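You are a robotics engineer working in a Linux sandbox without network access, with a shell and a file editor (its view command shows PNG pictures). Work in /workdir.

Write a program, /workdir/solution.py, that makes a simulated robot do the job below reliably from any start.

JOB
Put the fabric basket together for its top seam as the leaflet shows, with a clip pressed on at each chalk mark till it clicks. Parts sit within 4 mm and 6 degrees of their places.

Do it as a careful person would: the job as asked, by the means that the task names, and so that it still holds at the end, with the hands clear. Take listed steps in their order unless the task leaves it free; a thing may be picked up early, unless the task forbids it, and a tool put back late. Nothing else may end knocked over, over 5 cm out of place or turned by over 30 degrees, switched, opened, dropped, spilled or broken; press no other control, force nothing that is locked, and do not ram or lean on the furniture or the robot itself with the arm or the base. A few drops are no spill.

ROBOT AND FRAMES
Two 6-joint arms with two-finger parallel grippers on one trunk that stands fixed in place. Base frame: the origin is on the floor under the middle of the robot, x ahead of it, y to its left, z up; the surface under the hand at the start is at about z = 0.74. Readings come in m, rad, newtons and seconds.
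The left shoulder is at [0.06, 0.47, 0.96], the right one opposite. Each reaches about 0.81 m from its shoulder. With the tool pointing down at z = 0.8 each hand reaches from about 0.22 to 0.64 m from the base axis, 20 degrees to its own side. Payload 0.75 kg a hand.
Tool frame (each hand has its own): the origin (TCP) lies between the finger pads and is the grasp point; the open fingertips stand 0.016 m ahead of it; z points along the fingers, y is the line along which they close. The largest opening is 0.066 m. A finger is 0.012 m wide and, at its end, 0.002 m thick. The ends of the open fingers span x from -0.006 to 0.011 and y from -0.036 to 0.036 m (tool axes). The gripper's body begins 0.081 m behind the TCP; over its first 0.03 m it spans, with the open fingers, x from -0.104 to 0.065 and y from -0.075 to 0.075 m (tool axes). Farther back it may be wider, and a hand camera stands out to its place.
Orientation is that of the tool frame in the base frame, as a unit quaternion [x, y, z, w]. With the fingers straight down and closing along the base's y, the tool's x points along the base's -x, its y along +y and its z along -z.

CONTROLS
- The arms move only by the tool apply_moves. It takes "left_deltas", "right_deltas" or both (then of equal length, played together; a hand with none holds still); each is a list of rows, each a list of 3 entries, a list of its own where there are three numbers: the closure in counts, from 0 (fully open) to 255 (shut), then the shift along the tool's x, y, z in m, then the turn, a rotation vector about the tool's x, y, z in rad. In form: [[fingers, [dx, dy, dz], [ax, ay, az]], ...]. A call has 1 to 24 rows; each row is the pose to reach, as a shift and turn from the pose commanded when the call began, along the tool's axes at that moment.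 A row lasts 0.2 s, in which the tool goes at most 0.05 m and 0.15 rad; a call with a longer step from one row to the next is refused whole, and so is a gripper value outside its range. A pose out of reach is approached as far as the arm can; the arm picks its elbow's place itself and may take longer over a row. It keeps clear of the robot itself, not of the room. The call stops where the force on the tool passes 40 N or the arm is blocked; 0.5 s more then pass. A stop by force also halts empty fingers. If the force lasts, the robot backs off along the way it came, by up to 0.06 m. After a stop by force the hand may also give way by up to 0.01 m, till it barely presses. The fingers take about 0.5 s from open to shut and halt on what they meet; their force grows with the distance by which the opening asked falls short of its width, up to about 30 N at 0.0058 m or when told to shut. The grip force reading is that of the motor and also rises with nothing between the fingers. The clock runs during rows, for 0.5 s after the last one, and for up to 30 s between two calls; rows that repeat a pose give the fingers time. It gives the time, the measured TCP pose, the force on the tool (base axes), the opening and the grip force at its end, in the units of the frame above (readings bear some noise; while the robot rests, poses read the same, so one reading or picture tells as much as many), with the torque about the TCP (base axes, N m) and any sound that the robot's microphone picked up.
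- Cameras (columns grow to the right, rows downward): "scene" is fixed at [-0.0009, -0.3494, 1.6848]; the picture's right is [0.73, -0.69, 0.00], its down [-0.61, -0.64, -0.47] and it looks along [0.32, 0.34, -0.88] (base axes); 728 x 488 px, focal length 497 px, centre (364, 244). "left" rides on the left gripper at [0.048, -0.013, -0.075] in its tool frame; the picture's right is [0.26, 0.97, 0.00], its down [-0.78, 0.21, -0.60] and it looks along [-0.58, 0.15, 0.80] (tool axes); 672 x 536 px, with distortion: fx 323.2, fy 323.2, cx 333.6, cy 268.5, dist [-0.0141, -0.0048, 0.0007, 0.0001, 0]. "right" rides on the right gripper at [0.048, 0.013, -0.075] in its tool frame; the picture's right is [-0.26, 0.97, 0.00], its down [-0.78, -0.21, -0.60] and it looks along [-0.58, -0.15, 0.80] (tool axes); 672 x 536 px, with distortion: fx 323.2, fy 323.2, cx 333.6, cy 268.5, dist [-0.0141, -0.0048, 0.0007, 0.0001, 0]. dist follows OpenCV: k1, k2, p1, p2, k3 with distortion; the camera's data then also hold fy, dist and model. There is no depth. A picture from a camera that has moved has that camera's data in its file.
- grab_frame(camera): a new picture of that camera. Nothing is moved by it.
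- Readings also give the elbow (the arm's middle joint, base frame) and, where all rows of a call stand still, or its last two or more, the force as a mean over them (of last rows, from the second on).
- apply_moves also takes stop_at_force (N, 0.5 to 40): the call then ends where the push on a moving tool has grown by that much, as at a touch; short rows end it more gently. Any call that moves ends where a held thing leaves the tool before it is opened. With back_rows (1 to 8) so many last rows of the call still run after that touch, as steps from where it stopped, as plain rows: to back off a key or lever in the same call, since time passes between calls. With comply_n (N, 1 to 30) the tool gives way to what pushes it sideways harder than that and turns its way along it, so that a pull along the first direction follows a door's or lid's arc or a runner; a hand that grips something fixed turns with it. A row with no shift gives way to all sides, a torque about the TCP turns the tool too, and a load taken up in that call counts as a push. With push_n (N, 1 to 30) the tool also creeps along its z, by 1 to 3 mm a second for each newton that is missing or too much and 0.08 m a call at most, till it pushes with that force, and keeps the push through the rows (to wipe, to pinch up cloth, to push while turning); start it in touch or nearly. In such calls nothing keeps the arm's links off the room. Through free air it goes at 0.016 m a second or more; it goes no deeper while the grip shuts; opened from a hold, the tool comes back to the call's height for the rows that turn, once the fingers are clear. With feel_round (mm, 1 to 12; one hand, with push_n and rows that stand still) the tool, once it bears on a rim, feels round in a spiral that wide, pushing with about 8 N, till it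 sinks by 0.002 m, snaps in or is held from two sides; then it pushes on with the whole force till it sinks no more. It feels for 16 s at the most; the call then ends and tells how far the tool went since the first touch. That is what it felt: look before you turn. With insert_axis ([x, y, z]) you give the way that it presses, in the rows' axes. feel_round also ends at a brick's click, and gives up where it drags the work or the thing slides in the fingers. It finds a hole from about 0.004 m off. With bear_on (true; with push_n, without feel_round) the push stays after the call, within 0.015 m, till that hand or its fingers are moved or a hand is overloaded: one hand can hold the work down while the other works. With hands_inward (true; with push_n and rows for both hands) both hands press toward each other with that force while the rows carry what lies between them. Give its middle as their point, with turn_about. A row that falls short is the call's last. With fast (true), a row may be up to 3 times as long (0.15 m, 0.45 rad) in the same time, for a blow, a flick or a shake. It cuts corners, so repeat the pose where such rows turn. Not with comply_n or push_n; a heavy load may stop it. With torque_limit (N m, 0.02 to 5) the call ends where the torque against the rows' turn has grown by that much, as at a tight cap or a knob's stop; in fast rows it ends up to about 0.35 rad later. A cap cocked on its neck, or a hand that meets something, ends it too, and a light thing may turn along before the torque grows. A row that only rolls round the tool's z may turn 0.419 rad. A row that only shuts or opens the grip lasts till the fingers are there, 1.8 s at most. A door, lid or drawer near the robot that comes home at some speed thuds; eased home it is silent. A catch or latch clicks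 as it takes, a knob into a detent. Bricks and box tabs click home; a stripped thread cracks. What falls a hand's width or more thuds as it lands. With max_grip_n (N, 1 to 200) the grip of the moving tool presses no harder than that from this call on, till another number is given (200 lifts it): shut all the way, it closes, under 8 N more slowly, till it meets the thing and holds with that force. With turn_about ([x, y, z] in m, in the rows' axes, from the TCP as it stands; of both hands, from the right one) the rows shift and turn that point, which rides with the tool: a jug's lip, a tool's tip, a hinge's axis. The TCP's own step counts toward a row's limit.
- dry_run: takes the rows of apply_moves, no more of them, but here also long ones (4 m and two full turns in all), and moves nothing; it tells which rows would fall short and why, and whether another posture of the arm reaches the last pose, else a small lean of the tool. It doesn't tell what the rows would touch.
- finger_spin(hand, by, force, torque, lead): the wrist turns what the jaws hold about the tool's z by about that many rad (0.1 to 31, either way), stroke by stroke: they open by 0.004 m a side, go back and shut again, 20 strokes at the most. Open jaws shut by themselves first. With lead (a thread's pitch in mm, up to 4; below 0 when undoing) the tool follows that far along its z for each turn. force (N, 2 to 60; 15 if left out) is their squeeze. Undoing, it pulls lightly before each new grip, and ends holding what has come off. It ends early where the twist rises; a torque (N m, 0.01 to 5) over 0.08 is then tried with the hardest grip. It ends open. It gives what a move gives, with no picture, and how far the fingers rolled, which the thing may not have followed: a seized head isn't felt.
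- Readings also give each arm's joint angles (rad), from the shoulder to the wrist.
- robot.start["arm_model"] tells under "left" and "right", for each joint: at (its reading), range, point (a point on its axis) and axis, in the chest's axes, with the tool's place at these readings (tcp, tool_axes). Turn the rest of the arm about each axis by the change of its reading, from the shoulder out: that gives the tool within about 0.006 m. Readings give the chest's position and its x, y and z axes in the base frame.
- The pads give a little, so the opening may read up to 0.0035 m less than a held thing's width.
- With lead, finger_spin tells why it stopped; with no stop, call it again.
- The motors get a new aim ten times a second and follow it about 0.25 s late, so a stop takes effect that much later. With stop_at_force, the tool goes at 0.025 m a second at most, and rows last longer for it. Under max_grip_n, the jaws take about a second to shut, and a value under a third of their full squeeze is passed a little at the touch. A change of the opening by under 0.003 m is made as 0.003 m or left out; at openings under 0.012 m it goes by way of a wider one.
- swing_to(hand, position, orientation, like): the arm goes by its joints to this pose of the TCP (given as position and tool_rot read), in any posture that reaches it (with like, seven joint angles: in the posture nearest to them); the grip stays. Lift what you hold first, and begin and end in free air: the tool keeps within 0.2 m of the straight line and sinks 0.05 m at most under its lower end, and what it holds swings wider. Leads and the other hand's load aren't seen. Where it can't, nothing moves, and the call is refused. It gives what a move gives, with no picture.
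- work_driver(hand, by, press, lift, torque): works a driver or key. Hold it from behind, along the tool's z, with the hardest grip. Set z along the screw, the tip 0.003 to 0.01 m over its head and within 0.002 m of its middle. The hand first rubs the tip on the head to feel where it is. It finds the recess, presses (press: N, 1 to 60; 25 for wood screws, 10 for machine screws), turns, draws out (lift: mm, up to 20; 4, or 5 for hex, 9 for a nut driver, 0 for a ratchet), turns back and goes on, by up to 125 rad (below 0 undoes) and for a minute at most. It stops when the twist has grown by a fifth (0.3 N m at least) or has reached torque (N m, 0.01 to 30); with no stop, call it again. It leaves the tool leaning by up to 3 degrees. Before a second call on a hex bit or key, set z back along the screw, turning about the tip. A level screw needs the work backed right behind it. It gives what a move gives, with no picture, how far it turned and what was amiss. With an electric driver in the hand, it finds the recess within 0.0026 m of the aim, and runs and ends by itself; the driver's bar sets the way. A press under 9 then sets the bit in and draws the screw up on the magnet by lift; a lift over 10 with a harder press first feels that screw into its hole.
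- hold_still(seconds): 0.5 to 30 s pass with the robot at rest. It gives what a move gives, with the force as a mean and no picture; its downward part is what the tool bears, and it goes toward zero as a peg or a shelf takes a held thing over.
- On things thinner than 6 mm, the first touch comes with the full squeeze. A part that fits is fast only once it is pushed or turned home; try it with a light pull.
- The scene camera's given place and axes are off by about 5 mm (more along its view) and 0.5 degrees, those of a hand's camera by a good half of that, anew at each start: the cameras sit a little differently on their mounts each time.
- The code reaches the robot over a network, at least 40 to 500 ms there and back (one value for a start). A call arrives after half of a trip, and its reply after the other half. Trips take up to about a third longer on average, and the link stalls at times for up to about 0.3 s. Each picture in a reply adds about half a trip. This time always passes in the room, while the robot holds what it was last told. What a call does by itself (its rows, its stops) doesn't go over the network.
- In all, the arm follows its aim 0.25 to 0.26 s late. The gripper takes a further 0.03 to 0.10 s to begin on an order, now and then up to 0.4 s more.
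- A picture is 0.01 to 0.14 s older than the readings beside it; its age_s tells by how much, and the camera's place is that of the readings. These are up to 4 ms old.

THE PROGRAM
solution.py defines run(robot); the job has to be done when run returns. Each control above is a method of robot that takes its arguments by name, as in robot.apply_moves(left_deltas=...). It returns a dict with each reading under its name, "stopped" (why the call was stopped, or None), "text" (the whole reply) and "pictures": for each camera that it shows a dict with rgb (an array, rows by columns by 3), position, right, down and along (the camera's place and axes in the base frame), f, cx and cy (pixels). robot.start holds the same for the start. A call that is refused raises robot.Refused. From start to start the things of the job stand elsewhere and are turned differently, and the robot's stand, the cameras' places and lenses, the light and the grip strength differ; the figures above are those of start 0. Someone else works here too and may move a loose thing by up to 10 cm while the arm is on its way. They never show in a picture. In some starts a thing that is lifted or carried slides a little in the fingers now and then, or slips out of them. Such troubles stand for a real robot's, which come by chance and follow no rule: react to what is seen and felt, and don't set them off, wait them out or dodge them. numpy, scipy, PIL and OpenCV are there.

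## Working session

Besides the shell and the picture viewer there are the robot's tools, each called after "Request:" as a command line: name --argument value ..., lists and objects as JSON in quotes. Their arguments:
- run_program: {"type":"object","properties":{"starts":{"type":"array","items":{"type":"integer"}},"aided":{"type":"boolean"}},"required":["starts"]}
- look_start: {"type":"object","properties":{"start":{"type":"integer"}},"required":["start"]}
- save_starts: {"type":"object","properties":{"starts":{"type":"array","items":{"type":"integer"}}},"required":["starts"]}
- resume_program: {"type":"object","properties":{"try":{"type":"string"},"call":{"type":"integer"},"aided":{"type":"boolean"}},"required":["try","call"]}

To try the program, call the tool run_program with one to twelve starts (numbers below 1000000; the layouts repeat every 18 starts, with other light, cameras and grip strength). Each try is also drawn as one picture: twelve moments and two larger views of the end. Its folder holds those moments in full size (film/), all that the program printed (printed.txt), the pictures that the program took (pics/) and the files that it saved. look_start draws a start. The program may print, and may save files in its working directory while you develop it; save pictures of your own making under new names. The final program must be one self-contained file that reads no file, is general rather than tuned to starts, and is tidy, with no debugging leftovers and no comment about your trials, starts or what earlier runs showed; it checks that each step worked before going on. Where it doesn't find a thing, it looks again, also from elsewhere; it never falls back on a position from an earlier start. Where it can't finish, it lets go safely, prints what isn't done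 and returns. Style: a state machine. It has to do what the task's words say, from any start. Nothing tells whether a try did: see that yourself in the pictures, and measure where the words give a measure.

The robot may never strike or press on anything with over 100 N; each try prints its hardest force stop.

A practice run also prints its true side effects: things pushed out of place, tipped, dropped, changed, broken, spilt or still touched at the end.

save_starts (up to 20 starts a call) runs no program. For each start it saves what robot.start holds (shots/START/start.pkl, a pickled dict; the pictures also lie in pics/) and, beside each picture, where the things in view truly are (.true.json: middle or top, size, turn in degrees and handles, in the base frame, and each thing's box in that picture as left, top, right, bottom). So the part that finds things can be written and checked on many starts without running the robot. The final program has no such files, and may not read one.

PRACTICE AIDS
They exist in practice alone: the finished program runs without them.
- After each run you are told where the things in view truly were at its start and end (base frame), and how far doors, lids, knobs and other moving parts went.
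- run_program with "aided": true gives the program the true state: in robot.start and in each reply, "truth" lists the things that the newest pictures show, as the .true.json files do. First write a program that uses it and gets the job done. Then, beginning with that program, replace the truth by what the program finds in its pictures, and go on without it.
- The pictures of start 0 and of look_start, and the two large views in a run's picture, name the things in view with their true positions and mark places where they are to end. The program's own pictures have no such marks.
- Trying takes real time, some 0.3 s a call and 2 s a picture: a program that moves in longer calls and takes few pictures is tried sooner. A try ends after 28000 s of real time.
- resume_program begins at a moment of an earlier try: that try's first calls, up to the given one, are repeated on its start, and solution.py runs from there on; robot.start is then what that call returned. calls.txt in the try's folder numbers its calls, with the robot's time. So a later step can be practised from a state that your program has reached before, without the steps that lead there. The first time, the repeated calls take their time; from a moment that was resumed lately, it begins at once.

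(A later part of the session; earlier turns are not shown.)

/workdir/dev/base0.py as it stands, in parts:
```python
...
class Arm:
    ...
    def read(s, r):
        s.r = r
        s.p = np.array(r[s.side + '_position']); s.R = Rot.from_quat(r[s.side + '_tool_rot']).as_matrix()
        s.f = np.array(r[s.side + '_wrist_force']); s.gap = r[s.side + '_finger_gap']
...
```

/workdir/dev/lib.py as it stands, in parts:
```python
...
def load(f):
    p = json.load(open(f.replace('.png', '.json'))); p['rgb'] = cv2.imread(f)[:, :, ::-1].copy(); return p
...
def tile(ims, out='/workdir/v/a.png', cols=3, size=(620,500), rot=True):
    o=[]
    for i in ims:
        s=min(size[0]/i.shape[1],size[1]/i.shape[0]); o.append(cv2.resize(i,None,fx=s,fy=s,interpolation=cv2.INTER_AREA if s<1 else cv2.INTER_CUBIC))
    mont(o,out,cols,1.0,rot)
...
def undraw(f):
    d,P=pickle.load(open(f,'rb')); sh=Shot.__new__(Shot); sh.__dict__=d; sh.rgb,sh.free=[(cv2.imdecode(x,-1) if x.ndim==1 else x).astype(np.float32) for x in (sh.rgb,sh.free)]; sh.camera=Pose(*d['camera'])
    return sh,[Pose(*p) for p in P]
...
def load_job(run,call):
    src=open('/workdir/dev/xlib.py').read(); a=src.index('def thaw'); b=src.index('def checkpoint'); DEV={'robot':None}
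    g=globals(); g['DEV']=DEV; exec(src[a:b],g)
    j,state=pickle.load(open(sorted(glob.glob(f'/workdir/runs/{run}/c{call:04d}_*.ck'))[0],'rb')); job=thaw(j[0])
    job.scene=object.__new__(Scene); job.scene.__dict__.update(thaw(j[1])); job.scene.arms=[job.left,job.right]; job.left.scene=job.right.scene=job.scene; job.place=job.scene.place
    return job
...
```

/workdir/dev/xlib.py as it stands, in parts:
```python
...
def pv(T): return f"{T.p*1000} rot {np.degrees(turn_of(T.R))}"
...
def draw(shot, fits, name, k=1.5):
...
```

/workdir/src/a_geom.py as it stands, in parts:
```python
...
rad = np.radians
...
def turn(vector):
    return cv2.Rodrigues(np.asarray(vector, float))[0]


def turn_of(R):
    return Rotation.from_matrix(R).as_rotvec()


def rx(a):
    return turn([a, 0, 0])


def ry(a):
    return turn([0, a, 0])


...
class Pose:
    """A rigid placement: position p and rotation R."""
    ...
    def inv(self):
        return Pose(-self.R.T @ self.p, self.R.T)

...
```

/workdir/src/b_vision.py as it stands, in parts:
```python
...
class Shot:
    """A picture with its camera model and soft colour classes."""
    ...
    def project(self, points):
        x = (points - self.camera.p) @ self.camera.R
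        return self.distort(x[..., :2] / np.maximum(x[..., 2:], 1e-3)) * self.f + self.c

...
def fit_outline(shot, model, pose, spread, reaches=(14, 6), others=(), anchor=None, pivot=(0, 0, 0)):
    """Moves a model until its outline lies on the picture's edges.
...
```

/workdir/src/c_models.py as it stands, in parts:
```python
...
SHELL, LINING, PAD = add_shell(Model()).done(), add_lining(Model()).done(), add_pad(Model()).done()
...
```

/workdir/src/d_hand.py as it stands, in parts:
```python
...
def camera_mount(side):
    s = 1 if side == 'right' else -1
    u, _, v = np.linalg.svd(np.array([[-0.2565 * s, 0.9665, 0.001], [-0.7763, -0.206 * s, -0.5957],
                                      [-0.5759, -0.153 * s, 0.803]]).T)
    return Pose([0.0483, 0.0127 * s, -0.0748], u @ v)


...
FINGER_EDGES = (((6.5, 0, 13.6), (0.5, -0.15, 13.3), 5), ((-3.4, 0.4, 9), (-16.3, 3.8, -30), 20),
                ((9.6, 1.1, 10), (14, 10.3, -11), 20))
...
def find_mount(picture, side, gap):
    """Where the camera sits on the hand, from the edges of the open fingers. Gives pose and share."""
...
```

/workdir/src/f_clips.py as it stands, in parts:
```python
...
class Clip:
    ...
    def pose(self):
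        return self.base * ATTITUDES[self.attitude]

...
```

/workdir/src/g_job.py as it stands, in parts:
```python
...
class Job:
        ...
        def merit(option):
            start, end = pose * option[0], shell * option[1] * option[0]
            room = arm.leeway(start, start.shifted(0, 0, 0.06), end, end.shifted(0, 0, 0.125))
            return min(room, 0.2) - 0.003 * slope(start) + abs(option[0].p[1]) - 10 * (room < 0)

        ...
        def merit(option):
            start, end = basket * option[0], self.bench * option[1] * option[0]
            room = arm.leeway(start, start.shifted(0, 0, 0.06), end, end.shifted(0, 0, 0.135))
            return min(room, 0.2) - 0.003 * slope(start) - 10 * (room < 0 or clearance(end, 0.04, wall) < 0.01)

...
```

View /workdir/v/a.png

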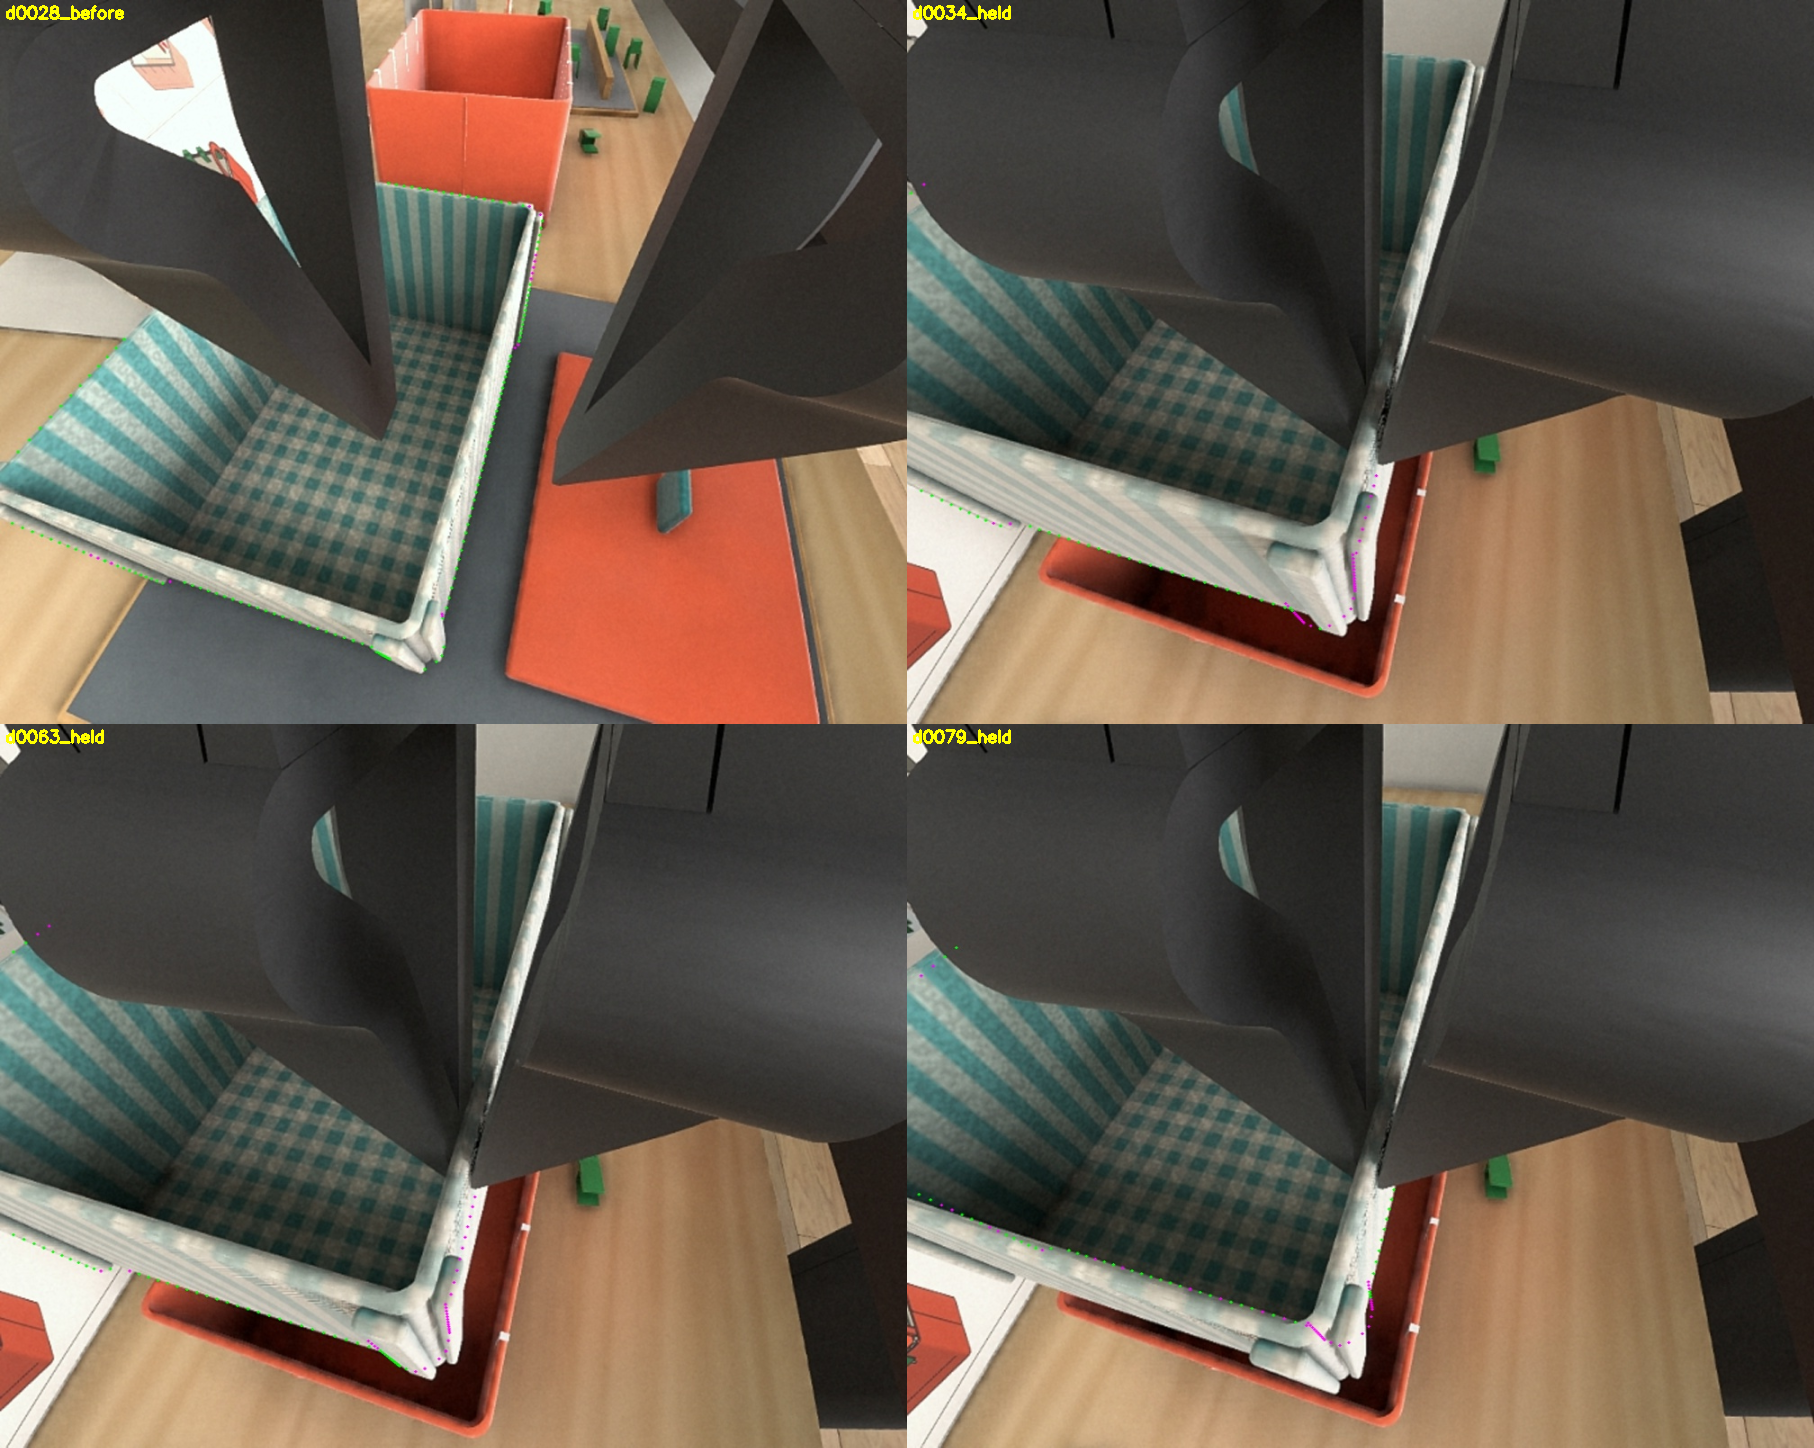

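```bash
cd /workdir && sed -n 70,140p dev/lib.py; grep -n "def draw" -A16 dev/*.py | grep -v lib.py | head -40; cat src/d_hand.py
```

```text
        for y in range(int(np.ceil(yr[0])),int(yr[1])):
            if x%grid==0 and y%grid==0: cv2.circle(im,(int((x-xr[0])*k),int((yr[1]-y)*k)),1,(0,255,255),-1)
    return im

OFF={'right':rad([0,-0.24,0.82,-1.88,0.15,-1.91]),'left':rad([0,0.2,-0.3,-1.4,-1.24,-0.45])}
def calibrated(f,gap=0.066):
    side='left' if 'left' in f else 'right'
    mt=Pose(*pickle.load(open('/workdir/dev/mount.pkl','rb'))[0,side])
    sh=Shot(load(f)); tool=sh.read*camera_mount(side).inv(); tool=pose_at(side,joints_for(side,tool)+OFF[side]); sh.camera=tool*mt; hide_fingers(sh,tool,gap); return sh

def log(*a): print(*a)
def pv(T): return f"{T.p*1000} rot {np.degrees(turn_of(T.R))}"
def scatter(x,y,c=None,title='',size=(420,300),xr=None,yr=None):
    im=np.full((size[1],size[0],3),255,np.uint8); xr=xr or (min(x),max(x)); yr=yr or (min(y),max(y))
    f=lambda a,b:(int(30+(a-xr[0])/(xr[1]-xr[0]+1e-12)*(size[0]-40)),int(size[1]-20-(b-yr[0])/(yr[1]-yr[0]+1e-12)*(size[1]-40)))
    for r,ax in ((xr,0),(yr,1)):
        st=10**np.floor(np.log10((r[1]-r[0])/2.5+1e-12)); st*=[k for k in (1,2,5,10) if (r[1]-r[0])/(st*k)<9][0]
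        for v in np.arange(np.ceil(r[0]/st)*st,r[1],st):
            a,b=(f(v,yr[0]),f(v,yr[1])) if ax==0 else (f(xr[0],v),f(xr[1],v)); cv2.line(im,a,b,(120,)*3 if abs(v)<1e-9 else (225,)*3); cv2.putText(im,f'{v:g}'[:6],(a[0]-8,a[1]+14) if ax==0 else (0,a[1]+4),0,0.35,(0,0,0))
    c=np.zeros(len(x)) if c is None else np.array(c,float); col=cv2.applyColorMap((255*(c-c.min())/(np.ptp(c)+1e-12)).astype(np.uint8)[:,None],cv2.COLORMAP_JET)[:,0]
    for a,b,k in zip(x,y,col): cv2.circle(im,f(a,b),2,(k*0.85).tolist(),-1)
    cv2.putText(im,title,(40,14),0,0.45,(0,0,0)); return im
def load_job(run,call):
    src=open('/workdir/dev/xlib.py').read(); a=src.index('def thaw'); b=src.index('def checkpoint'); DEV={'robot':None}
    g=globals(); g['DEV']=DEV; exec(src[a:b],g)
    j,state=pickle.load(open(sorted(glob.glob(f'/workdir/runs/{run}/c{call:04d}_*.ck'))[0],'rb')); job=thaw(j[0])
    job.scene=object.__new__(Scene); job.scene.__dict__.update(thaw(j[1])); job.scene.arms=[job.left,job.right]; job.left.scene=job.right.scene=job.scene; job.place=job.scene.place
    return job
def pv(T): return f"{T.p*1000} rot {np.degrees(turn_of(T.R))}"
--
dev/t81.py:4:def draw(*a): pass
dev/t81.py-5-def nums(l): return [np.array(x.replace(',',' ').split(),float) for x in re.findall(r'\[([-\d\.\se,]+)\]',l)]
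dev/t81.py-6-def cases(run):
dev/t81.py-7-    L=open(run+'/log.txt').read().splitlines()
dev/t81.py-8-    T=[l for l in L if 'TRUE basket shell' in l][-1]; c=nums(T)[1]; yaw=float(T.split(']')[2].split()[0])
dev/t81.py-9-    true=flat(c[0],c[1],TABLE,rad(wrap(yaw,180))); out=[]; ck=None
dev/t81.py-10-    for l in L:
dev/t81.py-11-        call=int(l[1:l.index(']')])
dev/t81.py-12-        if 'STATE press_clip' in l: ck=call
dev/t81.py-13-        if 'in hand' in l and 'true' in l:
dev/t81.py-14-            off=nums(l)[-1]/1000
dev/t81.py-15-            f=f'{run}/d{call:04d}_over.pkl'
dev/t81.py-16-            if os.path.exists(f): out.append((ck,call,f,off if np.abs(off).max()<0.03 and abs(off[2])<0.012 else None))
dev/t81.py-17-    return true,out
dev/t81.py-18-def evaluate(run,fn):
dev/t81.py-19-    true,cs=cases(run); rows=[]; last=None; est=None
dev/t81.py-20-    for ck,call,f,off in cs:
--


# ---------------------------------------------------------------- the hand as its camera sees it

OPEN, AJAR = 0.066, 0.026


def camera_mount(side):
    s = 1 if side == 'right' else -1
    u, _, v = np.linalg.svd(np.array([[-0.2565 * s, 0.9665, 0.001], [-0.7763, -0.206 * s, -0.5957],
                                      [-0.5759, -0.153 * s, 0.803]]).T)
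    return Pose([0.0483, 0.0127 * s, -0.0748], u @ v)


# A finger in mm of the tool frame, y counted outward from its pad: hulls, then three straight edges.
FINGER_HULLS = (
    [(9, 0, 14), (-2, 0, 14), (9, 1.5, 14), (-2, 1.5, 14), (14.5, 12, -14), (14, 1, -14), (-22, 4, -48), (-22, 20, -48),
     (14, 2, -48), (14, 24, -48)],
    [(x, y, z) for x, z, low, high in ((14.5, -16, 1, 12), (22, -42, 4, 24), (27.5, -48, 5, 27), (28, -54, 5, 27),
                                       (20, -64, 3, 27), (-24, -64, 3, 27)) for y in (low, high)],
    [(x, y, z) for x, z in ((19, -58), (19, -70), (-30, -58), (-30, -70)) for y in (-2, 34)])
FINGER_EDGES = (((6.5, 0, 13.6), (0.5, -0.15, 13.3), 5), ((-3.4, 0.4, 9), (-16.3, 3.8, -30), 20),
                ((9.6, 1.1, 10), (14, 10.3, -11), 20))


def hide_fingers(shot, tool, gap, margin=5):
    mask = np.zeros((shot.h, shot.w), np.uint8)
    for s in (-1, 1):
        for hull in FINGER_HULLS:
            at = shot.project(tool(np.array(hull) * [1, s, 1] / 1000 + [0, s * gap / 2, 0]))
            cv2.fillConvexPoly(mask, cv2.convexHull(np.round(at).astype(np.int32)), 1)
    mask = cv2.dilate(mask, cv2.getStructuringElement(cv2.MORPH_ELLIPSE, (2 * margin + 1,) * 2))
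    mask[:2] = mask[-2:] = mask[:, :2] = mask[:, -2:] = 1
    shot.free = (1 - mask).astype(np.float32)


def white_balance(picture, side):
    """The gains that give the open fingers their usual grey."""
    shot = Shot(picture, camera_mount(side))
    hide_fingers(shot, Pose(), 0.066, 0)
    grey = np.median(shot.rgb[cv2.erode(1 - shot.free, np.ones((15, 15))) > 0.5], 0) + 1
    return np.clip(np.array([1.06, 1, 0.97]) * grey[1] / grey, 0.85, 1.15) ** 0.8


def find_mount(picture, side, gap):
    """Where the camera sits on the hand, from the edges of the open fingers. Gives pose and share."""
    shot, nominal = Shot(picture), camera_mount(side)
    P, T, inner = [], [], []
    for s in (-1, 1):
        for a, b, n in FINGER_EDGES:
            line = np.linspace(a, b, n) * [1, s, 1] / 1000 + [0, s * gap / 2, 0]
            P.append(line)
            T.append(np.tile(line[-1] - line[0], (n, 1)))
            inner.append(np.tile([0.002, s * (gap / 2 + 0.003), -0.005], (n, 1)))
    P, T, inner = np.vstack(P), np.vstack(T), np.vstack(inner)
    spread = np.array([0.002, 0.002, 0.003, 0.007, 0.007, 0.007])
    x = np.zeros(6)

    def seen(x, points=P):
        shot.camera = Pose(nominal.p + x[:3], turn(x[3:]) @ nominal.R)
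        return shot.project(points)

    for reach in (22, 14, 8, 4, 2):
        at = seen(x)
        normal = unit((seen(x, P + 0.01 * T) - at)[:, ::-1] * [1, -1])
        normal *= np.sign(((at - seen(x, inner)) * normal).sum(1))[:, None]
        offset, clear = find_edges(shot, at, normal, [('light', -1)] * len(P), reach)
        goal = at + offset[:, None] * normal
        for width in np.geomspace(reach, max(0.2 * reach, 0.7), 5):
            miss = ((goal - seen(x)) * normal).sum(1)
            J = np.stack([((seen(x + 1e-6 * e) - seen(x)) * normal).sum(1) / 1e-6 for e in np.eye(6)], 1)
            weight = ramp(clear, 0.05, 0.3) / (1 + (miss / width) ** 2) / (1 + width) ** 2
            x = x + np.linalg.solve(J.T @ (J * weight[:, None]) + np.diag(spread ** -2),
                                    J.T @ (weight * miss) - x / spread ** 2)
    seen(x)
    return shot.camera, np.mean((np.abs(miss) < 1.5) & (clear > 0.1))


@lru_cache
def hand_points(gap):
    """Points on the hand's surface (tool frame), and the room that each of them needs."""
    sections = np.array([(16, -3, 9, 0, 2), (-14, -11, 15, 0, 12), (-48, -22, 28, 3, 27), (-78, -22, 22, 0, 32)])
    points = []
    for z in (16, 12, 8, 3, -3, -10, -20, -30, -40, -50, -64):
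        _, x0, x1, y0, y1 = (np.interp(-z, -sections[:, 0], column) for column in sections.T)
        points += [(x, s * (500 * gap + y), z) for x in np.linspace(x0, x1, 4) for y in (y0, y1) for s in (-1, 1)]
    for low, high in (((-22, -76, -102), (22, 76, -78)), ((40, -28, -92), (66, 28, -68)),
                      ((-106, -30, -140), (-48, 30, -88)), ((-32, -34, -215), (32, 34, -102))):
        box = np.stack(np.meshgrid(*(np.linspace(a, b, int((b - a) / 16) + 2) for a, b in zip(low, high))), -1).reshape(-1, 3)
        points += list(box[((box == low) | (box == high)).any(1)])
    points = np.array(points) / 1000
    return points, np.interp(-points[:, 2], (-0.016, 0.08), (0.0005, 0.006))


def clearance(pose, gap, obstacles, carried=np.zeros((0, 3))):
    """How much room (m) the hand has to spare at a pose, with the points that it carries."""
    points, need = hand_points(gap)
    points, need = pose(np.vstack([points, carried])), np.r_[need, np.zeros(len(carried))]
    room = points[:, 2] - TABLE
    for model, place in obstacles:
        local = place.inv()(points)
        near = (np.abs(local - model.bounds.mean(0)) < np.ptp(model.bounds, axis=0) / 2 + 0.03).all(1)
        if near.any():
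            room[near] = np.minimum(room[near], -model.depth_in(local[near]))
    return min(0.024, (room - need).min())
```

```bash
cd /workdir && grep -n "def draw" -A18 dev/xlib.py; cat > dev/t90.py <<'EOF'
exec(open('/workdir/dev/lib.py').read())
run='043_start1008'
ims=[]
for ck,call in ((32,34),(61,63),(77,79),(96,98),(116,118)):
    job=load_job(run,ck); arm=job.left
    sh,P=undraw(f'/workdir/runs/{run}/d{call:04d}_held.pkl')
    now=sh.camera*arm.mount.inv()
    others=[(SHELL,job.place['shell'])]
    best=[]
    for sw in np.arange(-4,5)*0.06:
        for ln in (-0.06,0,0.06):
            spread=np.array([0.004,0.002,0.004,0.03,0.05,0.03]); axes=arm.held.R.T**2
            f=fit_outline(sh,LINING,now*Pose([0,0,0],rx(ln)@ry(sw))*arm.held,np.r_[axes@spread[:3],axes@spread[3:]],(30,12,5),others,pivot=arm.held.inv().p)
            best.append(f)
    best.sort(key=lambda f:-f.merit(0.5))
    for f in best[:3]:
        print(call,f'{f.share:.2f}',f.count,pv(now.inv()*f.pose*arm.held.inv()))
    ims.append(draw(sh,best[0],k=1,crop=False))
print(pv(camera_mount('left').inv()*arm.mount), np.array(arm.mounts)*1000)
tile(ims,cols=3,size=(560,450))
EOF
python3 dev/t90.py
```

```text
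21:def draw(shot, fits, name, k=1.5):
22-    im = cv2.resize(np.clip(shot.rgb[:, :, ::-1], 0, 255).astype(np.uint8), None, fx=k, fy=k, interpolation=cv2.INTER_CUBIC)
23-    for f in fits:
24-        if not hasattr(f, 'debug'): continue
25-        for a, g in zip(f.debug[0], f.debug[2]):
26-            cv2.circle(im, tuple(((a + 0.5) * k * 16 - 8).astype(int).tolist()), 16, (0, 255, 0) if g else (255, 0, 255), -1, cv2.LINE_AA, 4)
27-    n = DEV['robot'].n if DEV['robot'] else 0
28-    cv2.imwrite(f'd{n:04d}_{name}.jpg', im)
29-    d = dict(shot.__dict__, camera=(shot.camera.p, shot.camera.R), read=None, maps={}, rgb=cv2.imencode('.png', np.clip(shot.rgb, 0, 255).astype(np.uint8))[1], free=cv2.imencode('.png', shot.free.astype(np.uint8))[1])
30-    d = {k: v for k, v in d.items() if not isinstance(v, Pose)}
31-    pickle.dump((d, [(f.pose.p, f.pose.R) for f in fits]), open(f'd{n:04d}_{name}.pkl', 'wb'))
32-def tell(*names):
33-    for t in DEV['truth']:
34-        if any(n in t['name'] for n in names): log('   TRUE', t['name'], t['centre'], t['yaw'], t['tilt'], t['foot_top_z'])
35-def true_clip(pose):
36-    c=[t for t in DEV['truth'] if 'clip' in t['name']]
37-    if not c: return ''
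38-    t=min(c,key=lambda t:np.linalg.norm(t['centre']-pose([0,0,0.0165]))); return f"true {t['tilt']} {np.round((t['centre']-pose([0,0,0.0165]))*1000)}"
39-def freeze(x):
34 0.94 75 [ 1.16 -5.05 -1.05] rot [ 0.69 -0.99 -0.06]
34 0.91 75 [ 0.85 -4.99 -1.26] rot [ 0.74 -0.72 -0.03]
34 0.93 74 [ 0.63 -5.04 -3.27] rot [ 0.67 -0.45 -0.04]
63 0.88 75 [ 5.16 -5.14 -0.95] rot [ 0.   -0.73 -0.6 ]
63 0.88 75 [ 5.13 -5.13 -0.96] rot [ 0.   -0.7  -0.59]
63 0.77 62 [-2.37 -3.81  1.44] rot [ 0.88  4.55 -0.41]
79 0.74 60 [ 2.59 -2.82 -2.71] rot [ 1.09  4.81 -0.24]
79 0.73 57 [-0.18 -1.69 -2.39] rot [ 1.93  6.62 -0.33]
79 0.71 57 [ 0.29 -2.45 -1.39] rot [ 1.28  6.33 -0.32]
98 0.86 75 [ 4.65 -4.84  2.19] rot [ 0.12 -0.98 -0.35]
98 0.79 63 [-2.86 -3.35 -1.76] rot [ 1.32  4.46 -0.17]
98 0.77 62 [-2.66 -3.74 -0.99] rot [ 0.87  4.3  -0.2 ]
118 0.71 58 [ 2.06 -1.95 -0.67] rot [ 1.21  5.78 -0.2 ]
118 0.70 54 [ 0.36 -0.7  -2.13] rot [ 2.16  6.95 -0.19]
118 0.70 54 [-2.06 -0.41 -0.94] rot [ 2.32  8.67 -0.15]
[ 1.34  2.64 -1.84] rot [-0.15  0.05 -0.09] [[ 48.22 -11.6  -78.53  -1.71  -2.63   2.92]
 [ 44.44  -8.36 -70.17  -3.46  -4.19  -1.79]
 [ 44.42  -8.45 -70.04  -3.36  -4.3   -2.93]
 [ 47.02 -11.02 -77.25   2.2   -2.59  -4.93]
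 [ 47.66 -11.48 -78.73   2.68  -2.45  -3.66]
 [ 48.4  -11.92 -79.66  -0.39  -2.62   0.99]
 [ 47.67 -11.14 -77.85   0.26  -2.58   1.16]]
```

```bash
cd /workdir && cat > dev/t91.py <<'EOF'
exec(open('/workdir/dev/lib.py').read())
run='043_start1008'
ims=[]
def wire(im,sh,pose,col):
    for z in (0.096,0.0):
        for hx,hy in ((0.0885,0.0635),(0.086,0.061)):
            c=np.array([[hx,hy,z],[hx,-hy,z],[-hx,-hy,z],[-hx,hy,z],[hx,hy,z]])
            for a,b in zip(c,c[1:]):
                pts=pose(np.linspace(a,b,30)); ok=(pts-sh.camera.p)@sh.camera.R[:,2]>0.02
                at=sh.project(pts[ok])
                cv2.polylines(im,[np.round(np.clip(at,-3000,3000)*2).astype(np.int32)],False,col,1,cv2.LINE_AA)
for ck,call in ((32,34),(77,79)):
    job=load_job(run,ck); arm=job.left
    sh,P=undraw(f'/workdir/runs/{run}/d{call:04d}_held.pkl')
    now=sh.camera*arm.mount.inv()
    im=cv2.resize(np.clip(sh.rgb[:,:,::-1],0,255).astype(np.uint8),None,fx=2,fy=2,interpolation=cv2.INTER_CUBIC)
    wire(im,sh,now*arm.held,(255,0,255))
    wire(im,sh,now*Pose([0.001,-0.005,-0.001],turn(rad([0.69,-0.99,0])))*arm.held,(0,255,0))
    for s in (-1,1):
        for a,b,n in FINGER_EDGES:
            at=sh.project(now(np.linspace(a,b,n)*[1,s,1]/1000+[0,s*0.001,0]))
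            cv2.polylines(im,[np.round(at*2).astype(np.int32)],False,(0,255,255),1,cv2.LINE_AA)
    ims.append(im)
tile(ims,cols=2,size=(900,720))
EOF
python3 dev/t91.py
```

```text
(no output)
```

View /workdir/v/a.png

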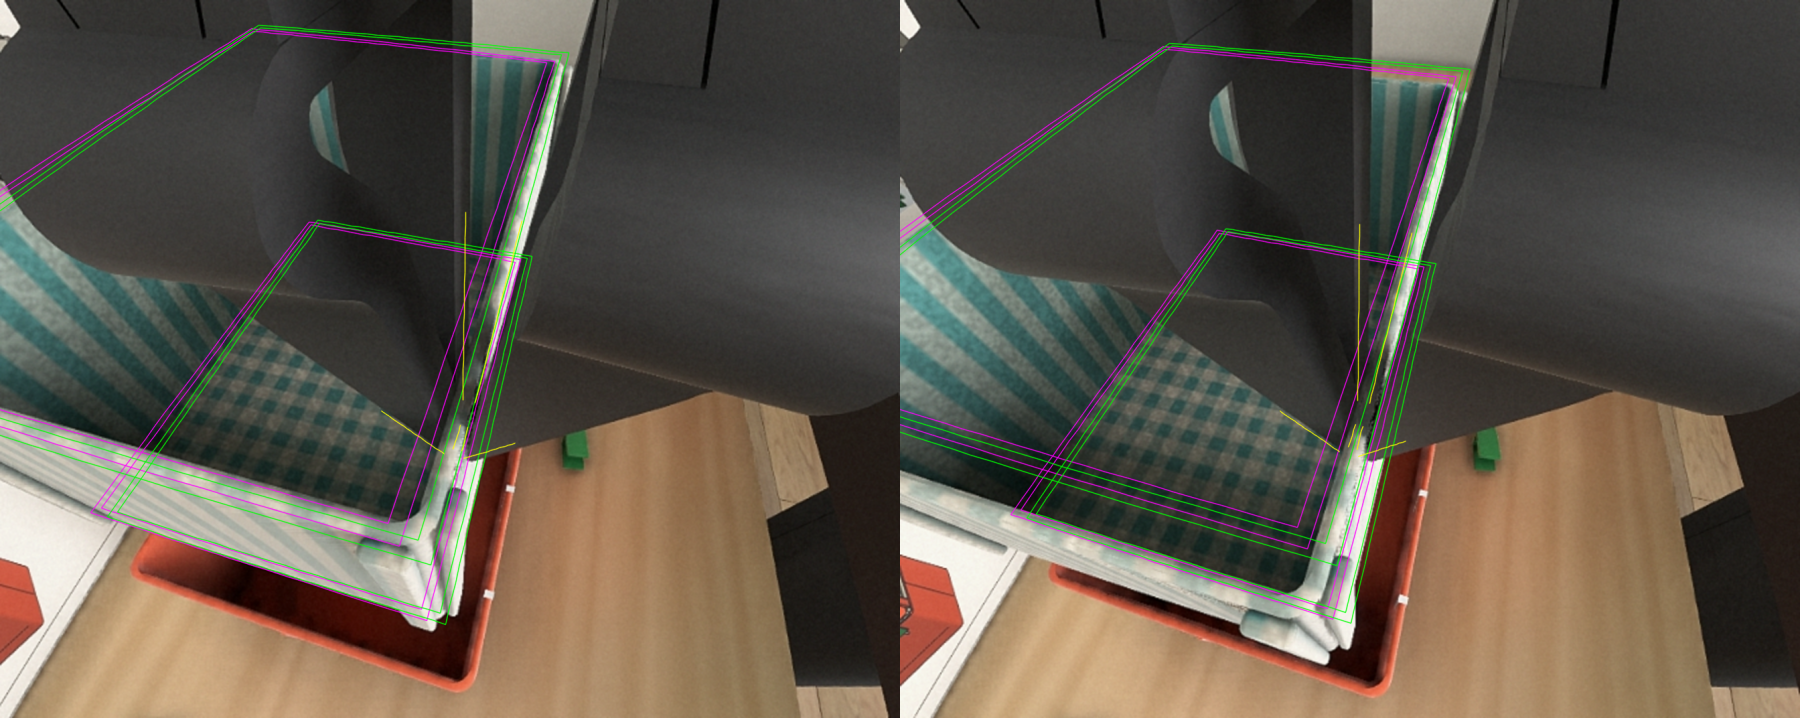

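```bash
cd /workdir && ls shots | tr '\n' ' '; ls runs/043_start1008/pics | head -30 | tr '\n' ' '; cat > dev/t92.py <<'EOF'
exec(open('/workdir/dev/lib.py').read())
for run in sorted(glob.glob('/workdir/runs/04[0-3]_start*')):
    cks=sorted(glob.glob(run+'/c*_*.ck'))
    if not cks: continue
    try: job=load_job(os.path.basename(run),int(os.path.basename(cks[-1])[1:5]))
    except Exception as e: print(run,e); continue
    s=os.path.basename(run)
    for arm in (job.left,job.right):
        m=np.array(arm.mounts)*1000; med=np.median(m,0)
        s+=f' | {arm.side[0]} n{len(m)} {np.round(med[:3]-camera_mount(arm.side).p*1000,1)} spread {np.round(np.sort(np.linalg.norm((m-med)[:,:3],axis=1))[[len(m)//2,-1]],1)}'
    print(s)
EOF
python3 dev/t92.py
```

```text
0 1 10 11 12 13 14 15 16 17 2 3 4 5 6 7 8 9 000_left.json 000_left.png 000_right.json 000_right.png 000_scene.json 000_scene.png 004_right.json 004_right.png 006_right.json 006_right.png 009_right.json 009_right.png 013_right.json 013_right.png 016_right.json 016_right.png 018_right.json 018_right.png 022_left.json 022_left.png 025_left.json 025_left.png 028_left.json 028_left.png 030_left.json 030_left.png 033_left.json 033_left.png 037_left.json 037_left.png 040_start70 | l n7 [ 4.5 -2.8 -6.4] spread [0.2 8.6] | r n7 [ 0.4  0.7 -2.8] spread [0.1 0.2]
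041_start55 | l n7 [ 2.7 -1.9 -7. ] spread [0.1 8.5] | r n7 [ 0.1 -0.1 -0.6] spread [0.1 0.3]
041_start57 | l n7 [-4.6 -1.1 -1.7] spread [0.1 4.1] | r n7 [-1.9 -2.4  0.8] spread [0.1 4.9]
041_start59 | l n7 [-0.4  1.9 -0.6] spread [0.1 3.3] | r n7 [-1.4  1.6  0.8] spread [0.1 0.1]
041_start66 | l n7 [ 4.4 -2.9 -6.3] spread [0.2 7.2] | r n7 [ 1.4  0.4 -3.1] spread [0.1 0.2]
041_start68 | l n7 [-1.8 -0.   0.2] spread [0.1 0.3] | r n7 [ 1.4 -2.7  0.1] spread [0.1 0.6]
041_start70 | l n7 [ 4.5 -2.8 -6.4] spread [0.2 8.4] | r n7 [ 0.5  0.7 -2.8] spread [0.1 0.2]
041_start72 | l n7 [ 3.4 -1.9 -2.7] spread [0.3 6.9] | r n7 [-3.5 -0.1  6.4] spread [0.1 0.1]
041_start73 | l n7 [-2.4 -0.5  1.5] spread [0.1 0.1] | r n7 [-1.1 -2.7 -2.5] spread [0.1 0.1]
041_start75 | l n7 [-2.8 -0.2 -0.3] spread [0.1 3.3] | r n7 [-2.2 -0.7  0.9] spread [0.  0.1]
041_start76 | l n7 [-1.2 -0.  -2.4] spread [0.1 0.1] | r n7 [-1.5 -2.2  1.2] spread [0.  0.1]
042_start100 | l n7 [ 0.2 -0.6 -0.9] spread [0.1 0.3] | r n7 [-4.9  0.2 -1.7] spread [0.1 0.2]
042_start101 | l n7 [ 0.9 -0.  -7.4] spread [0.1 9. ] | r n7 [-0.3  0.7  0.8] spread [0.1 0.1]
042_start103 | l n7 [-2.3 -1.2  3.5] spread [0.1 0.2] | r n7 [-4.4 -0.6  1.1] spread [0.2 3. ]
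042_start105 | l n7 [-0.9 -0.9 -0.8] spread [0.2 2.4] | r n7 [-0.8  0.1  1.3] spread [0.  0.3]
042_start107 | l n7 [-1.5  0.7 -4.1] spread [0.1 0.2] | r n7 [ 2.5  0.3 -4.2] spread [0.1 0.3]
042_start111 | l n7 [ 1.1  3.4 -0.9] spread [0.1 0.2] | r n7 [ 3.9  3.2 -6.4] spread [0.1 7.8]
042_start92 | l n7 [-4.4  1.7  5.8] spread [0.1 0.2] | r n7 [ 4.5  2.9 -5.6] spread [0.  0.2]
042_start93 | l n7 [-2.  -0.2  2.7] spread [0.1 0.2] | r n7 [ 0.3 -0.6 -1.3] spread [0.1 0.1]
042_start96 | l n7 [-3.4  0.2 -0.6] spread [0.1 3.9] | r n7 [-3.  -2.2 -0.3] spread [0.  0.1]
042_start97 | l n7 [ 1.9  1.8 -4.6] spread [0.  0.2] | r n7 [-1.   0.5 -0.7] spread [0.1 0.2]
042_start98 | l n7 [ 5.1 -2.2 -7.3] spread [0.1 0.2] | r n7 [ 1.2  2.4 -4.5] spread [0.1 7.7]
042_start99 | l n7 [-0.4 -1.4 -4. ] spread [0.  0.2] | r n7 [-0.   0.4 -3.4] spread [0.1 0.2]
043_start1008 | l n7 [-0.6  1.6 -3. ] spread [1.  8.9] | r n7 [ 1.3  2.4 -3.7] spread [0.  7.7]
043_start1027 | l n7 [-2.1 -0.9  4.2] spread [0.  0.1] | r n7 [ 0.9  0.9 -1.5] spread [0.1 0.2]
043_start1046 | l n7 [ 3.1 -4.1 -6.4] spread [0.2 7.8] | r n7 [-0.2 -0.9 -4.9] spread [0.1 0.2]
043_start1066 | l n7 [ 3.5 -4.2 -5.5] spread [0.1 7.4] | r n7 [ 2.3 -0.3 -3. ] spread [0.1 0.2]
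043_start1085 | l n7 [ 4.8 -3.3 -5.2] spread [0.1 7.8] | r n7 [ 3.2  1.8 -7.9] spread [0.1 8.3]
043_start1104 | l n7 [ 3.4  0.7 -4.6] spread [0.1 0.1] | r n7 [ 0.4  0.  -2.7] spread [0.1 0.1]
043_start1128 | l n7 [-2.9  3.1  1. ] spread [0.  0.1] | r n7 [1.3 2.2 4. ] spread [0.1 0.1]
043_start1148 | l n7 [-0.2  2.2 -4.3] spread [0.1 4.6] | r n7 [-3.2  0.3 -1.8] spread [0.1 0.2]
043_start1167 | l n7 [ 1.  -0.1 -2.1] spread [0.1 3.8] | r n7 [-0.7 -1.2  0.8] spread [0.  0.1]
043_start1186 | l n7 [-2.3  3.1 -1.5] spread [0.1 3.5] | r n7 [-0.5  0.6 -0.6] spread [0.1 0.2]
043_start1205 | l n7 [-2.4  1.9  0.3] spread [0.1 0.2] | r n7 [ 2.   1.  -1.5] spread [0.  0.1]
043_start1209 | l n7 [-1.4 -1.2  0.5] spread [0.1 0.7] | r n7 [-3.3  2.3  1.8] spread [0.1 1.3]
```

```bash
cd /workdir && cat > dev/t93.py <<'EOF'
exec(open('/workdir/dev/lib.py').read())
def openpics(run,side,n=7):
    job=load_job(run,int(os.path.basename(sorted(glob.glob(f'/workdir/runs/{run}/c*_*.ck'))[-1])[1:5]))
    fs=sorted(glob.glob(f'/workdir/runs/{run}/pics/*_{side}.png'))
    return fs[:n if side=='right' else 6], getattr(job,side)
if __name__=='__main__':
  for run,side in (('043_start1008','left'),('043_start1008','right'),('043_start1085','left'),('043_start1085','right'),('042_start105','left'),('043_start1167','left')):
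    fs,arm=openpics(run,side)
    print(run,side)
    for f in fs:
        m,share=find_mount(load(f),side,0.066)
        print('  ',os.path.basename(f),(m.p-camera_mount(side).p)*1000,turn_of(m.R@camera_mount(side).R.T)*1000,f'{share:.2f}')
EOF
python3 dev/t93.py
```

```text
043_start1008 left
   000_left.png [-0.51  1.73  0.33] [-0.8  -1.64 -1.24] 0.37
   022_left.png [-0.02  1.07 -3.74] [-1.46 -2.31  2.35] 0.57
   025_left.png [-1.88  2.78  2.59] [-0.8  -1.19 -2.94] 0.41
   028_left.png [-3.8   4.33  4.49] [-3.41 -4.22 -1.77] 0.92
   030_left.png [-3.81  4.24  4.61] [-3.4  -4.32 -2.91] 0.88
   033_left.png [-1.22  1.68 -2.6 ] [ 2.23 -2.55 -4.91] 0.68
043_start1008 right
   000_right.png [ 1.4   2.47 -3.82] [-4.24 -2.11  7.04] 0.90
   004_right.png [ 1.4   2.46 -3.83] [-4.37 -2.05  7.05] 0.87
   006_right.png [ 1.39  2.4  -3.81] [-4.63 -1.6   6.48] 0.88
   009_right.png [ 1.42  2.44 -3.77] [-4.46 -2.22  6.86] 0.80
   013_right.png [ 1.44  2.25 -4.02] [-4.49 -2.25  4.04] 0.81
   016_right.png [ 1.41  2.44 -3.79] [-4.37 -2.13  6.76] 0.97
   018_right.png [-0.47 -0.93  2.93] [ 2.66 -1.44 -9.98] 0.91
043_start1085 left
   000_left.png [ 4.82 -3.31 -5.36] [ 2.6   1.03 -2.82] 0.97
   024_left.png [2.76 0.11 1.52] [-2.66  2.35 13.8 ] 0.86
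   026_left.png [ 4.8  -3.3  -5.26] [ 2.1   0.8  -2.49] 0.87
   029_left.png [ 4.82 -3.32 -5.24] [ 2.03  0.77 -2.79] 1.00
   031_left.png [ 4.81 -3.32 -5.14] [ 2.52  0.45 -3.13] 0.90
   034_left.png [ 4.79 -3.34 -5.25] [ 2.27  0.97 -3.2 ] 1.00
043_start1085 right
   000_right.png [ 3.17  1.81 -7.92] [-2.11 -0.72  2.04] 0.97
   004_right.png [ 3.18  1.8  -7.91] [-2.09 -0.84  1.89] 0.99
   006_right.png [ 3.19  1.8  -7.93] [-1.89 -0.81  1.7 ] 1.00
   009_right.png [ 1.   -1.54 -0.69] [  4.61   0.75 -13.61] 0.79
   012_right.png [ 3.18  1.75 -8.  ] [-2.36 -0.61  1.38] 0.87
   015_right.png [ 3.21  1.75 -7.95] [-2.15 -0.96  1.23] 0.99
   017_right.png [ 3.23  1.79 -7.86] [-1.99 -1.28  1.58] 0.98
042_start105 left
   000_left.png [-0.98 -0.85 -0.92] [ 1.19 -1.43 -2.  ] 0.82
   018_left.png [-0.95 -0.93 -0.6 ] [-0.42 -2.31 -2.28] 0.94
   021_left.png [-0.91 -0.94 -0.66] [-0.28 -2.54 -2.22] 0.82
   024_left.png [-0.93 -0.84 -0.78] [ 0.07 -1.94 -1.12] 1.00
   026_left.png [-0.88 -0.97 -0.42] [-0.12 -3.41 -2.77] 0.83
   029_left.png [-0.61 -0.69  1.52] [ 2.25 -0.39 -1.41] 0.54
043_start1167 left
   000_left.png [1.49 0.33 1.82] [ 2.59  0.77 -1.87] 0.53
   018_left.png [ 0.9  -0.18 -1.87] [ 1.36 -0.99 -6.54] 0.94
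   021_left.png [ 0.97 -0.09 -1.92] [ 1.77 -1.56 -5.77] 0.82
   023_left.png [ 1.   -0.12 -1.91] [ 1.52 -1.69 -5.86] 0.97
   026_left.png [ 0.91 -0.18 -1.83] [ 2.18 -1.4  -7.08] 0.84
   028_left.png [ 1.03 -0.06 -1.94] [ 1.6 -2.6 -4.9] 0.84
```

```bash
cd /workdir && cat > dev/t94.py <<'EOF'
__name__='x'
exec(open('/workdir/dev/t93.py').read())
ims=[]
for run,side,names in (('043_start1008','left',('000','033','028')),('043_start1085','right',('009','006'))):
    for n in names:
        p=load(f'/workdir/runs/{run}/pics/{n}_{side}.png'); m,share=find_mount(p,side,0.066); sh=Shot(p,m)
        im=cv2.resize(((sh.rgb[:,:,::-1]/255)**0.6*255).astype(np.uint8),None,fx=2,fy=2,interpolation=cv2.INTER_CUBIC)
        for s in (-1,1):
            for a,b,k in FINGER_EDGES:
                for q in sh.project(np.linspace(a,b,k)*[1,s,1]/1000+[0,s*0.033,0]): cv2.circle(im,tuple(np.round(q*2+0.5).astype(int).tolist()),2,(0,0,255),-1)
        ims.append(im[300:900])
tile(ims,cols=2,size=(900,500))
EOF
python3 dev/t94.py
```

```text
(no output)
```

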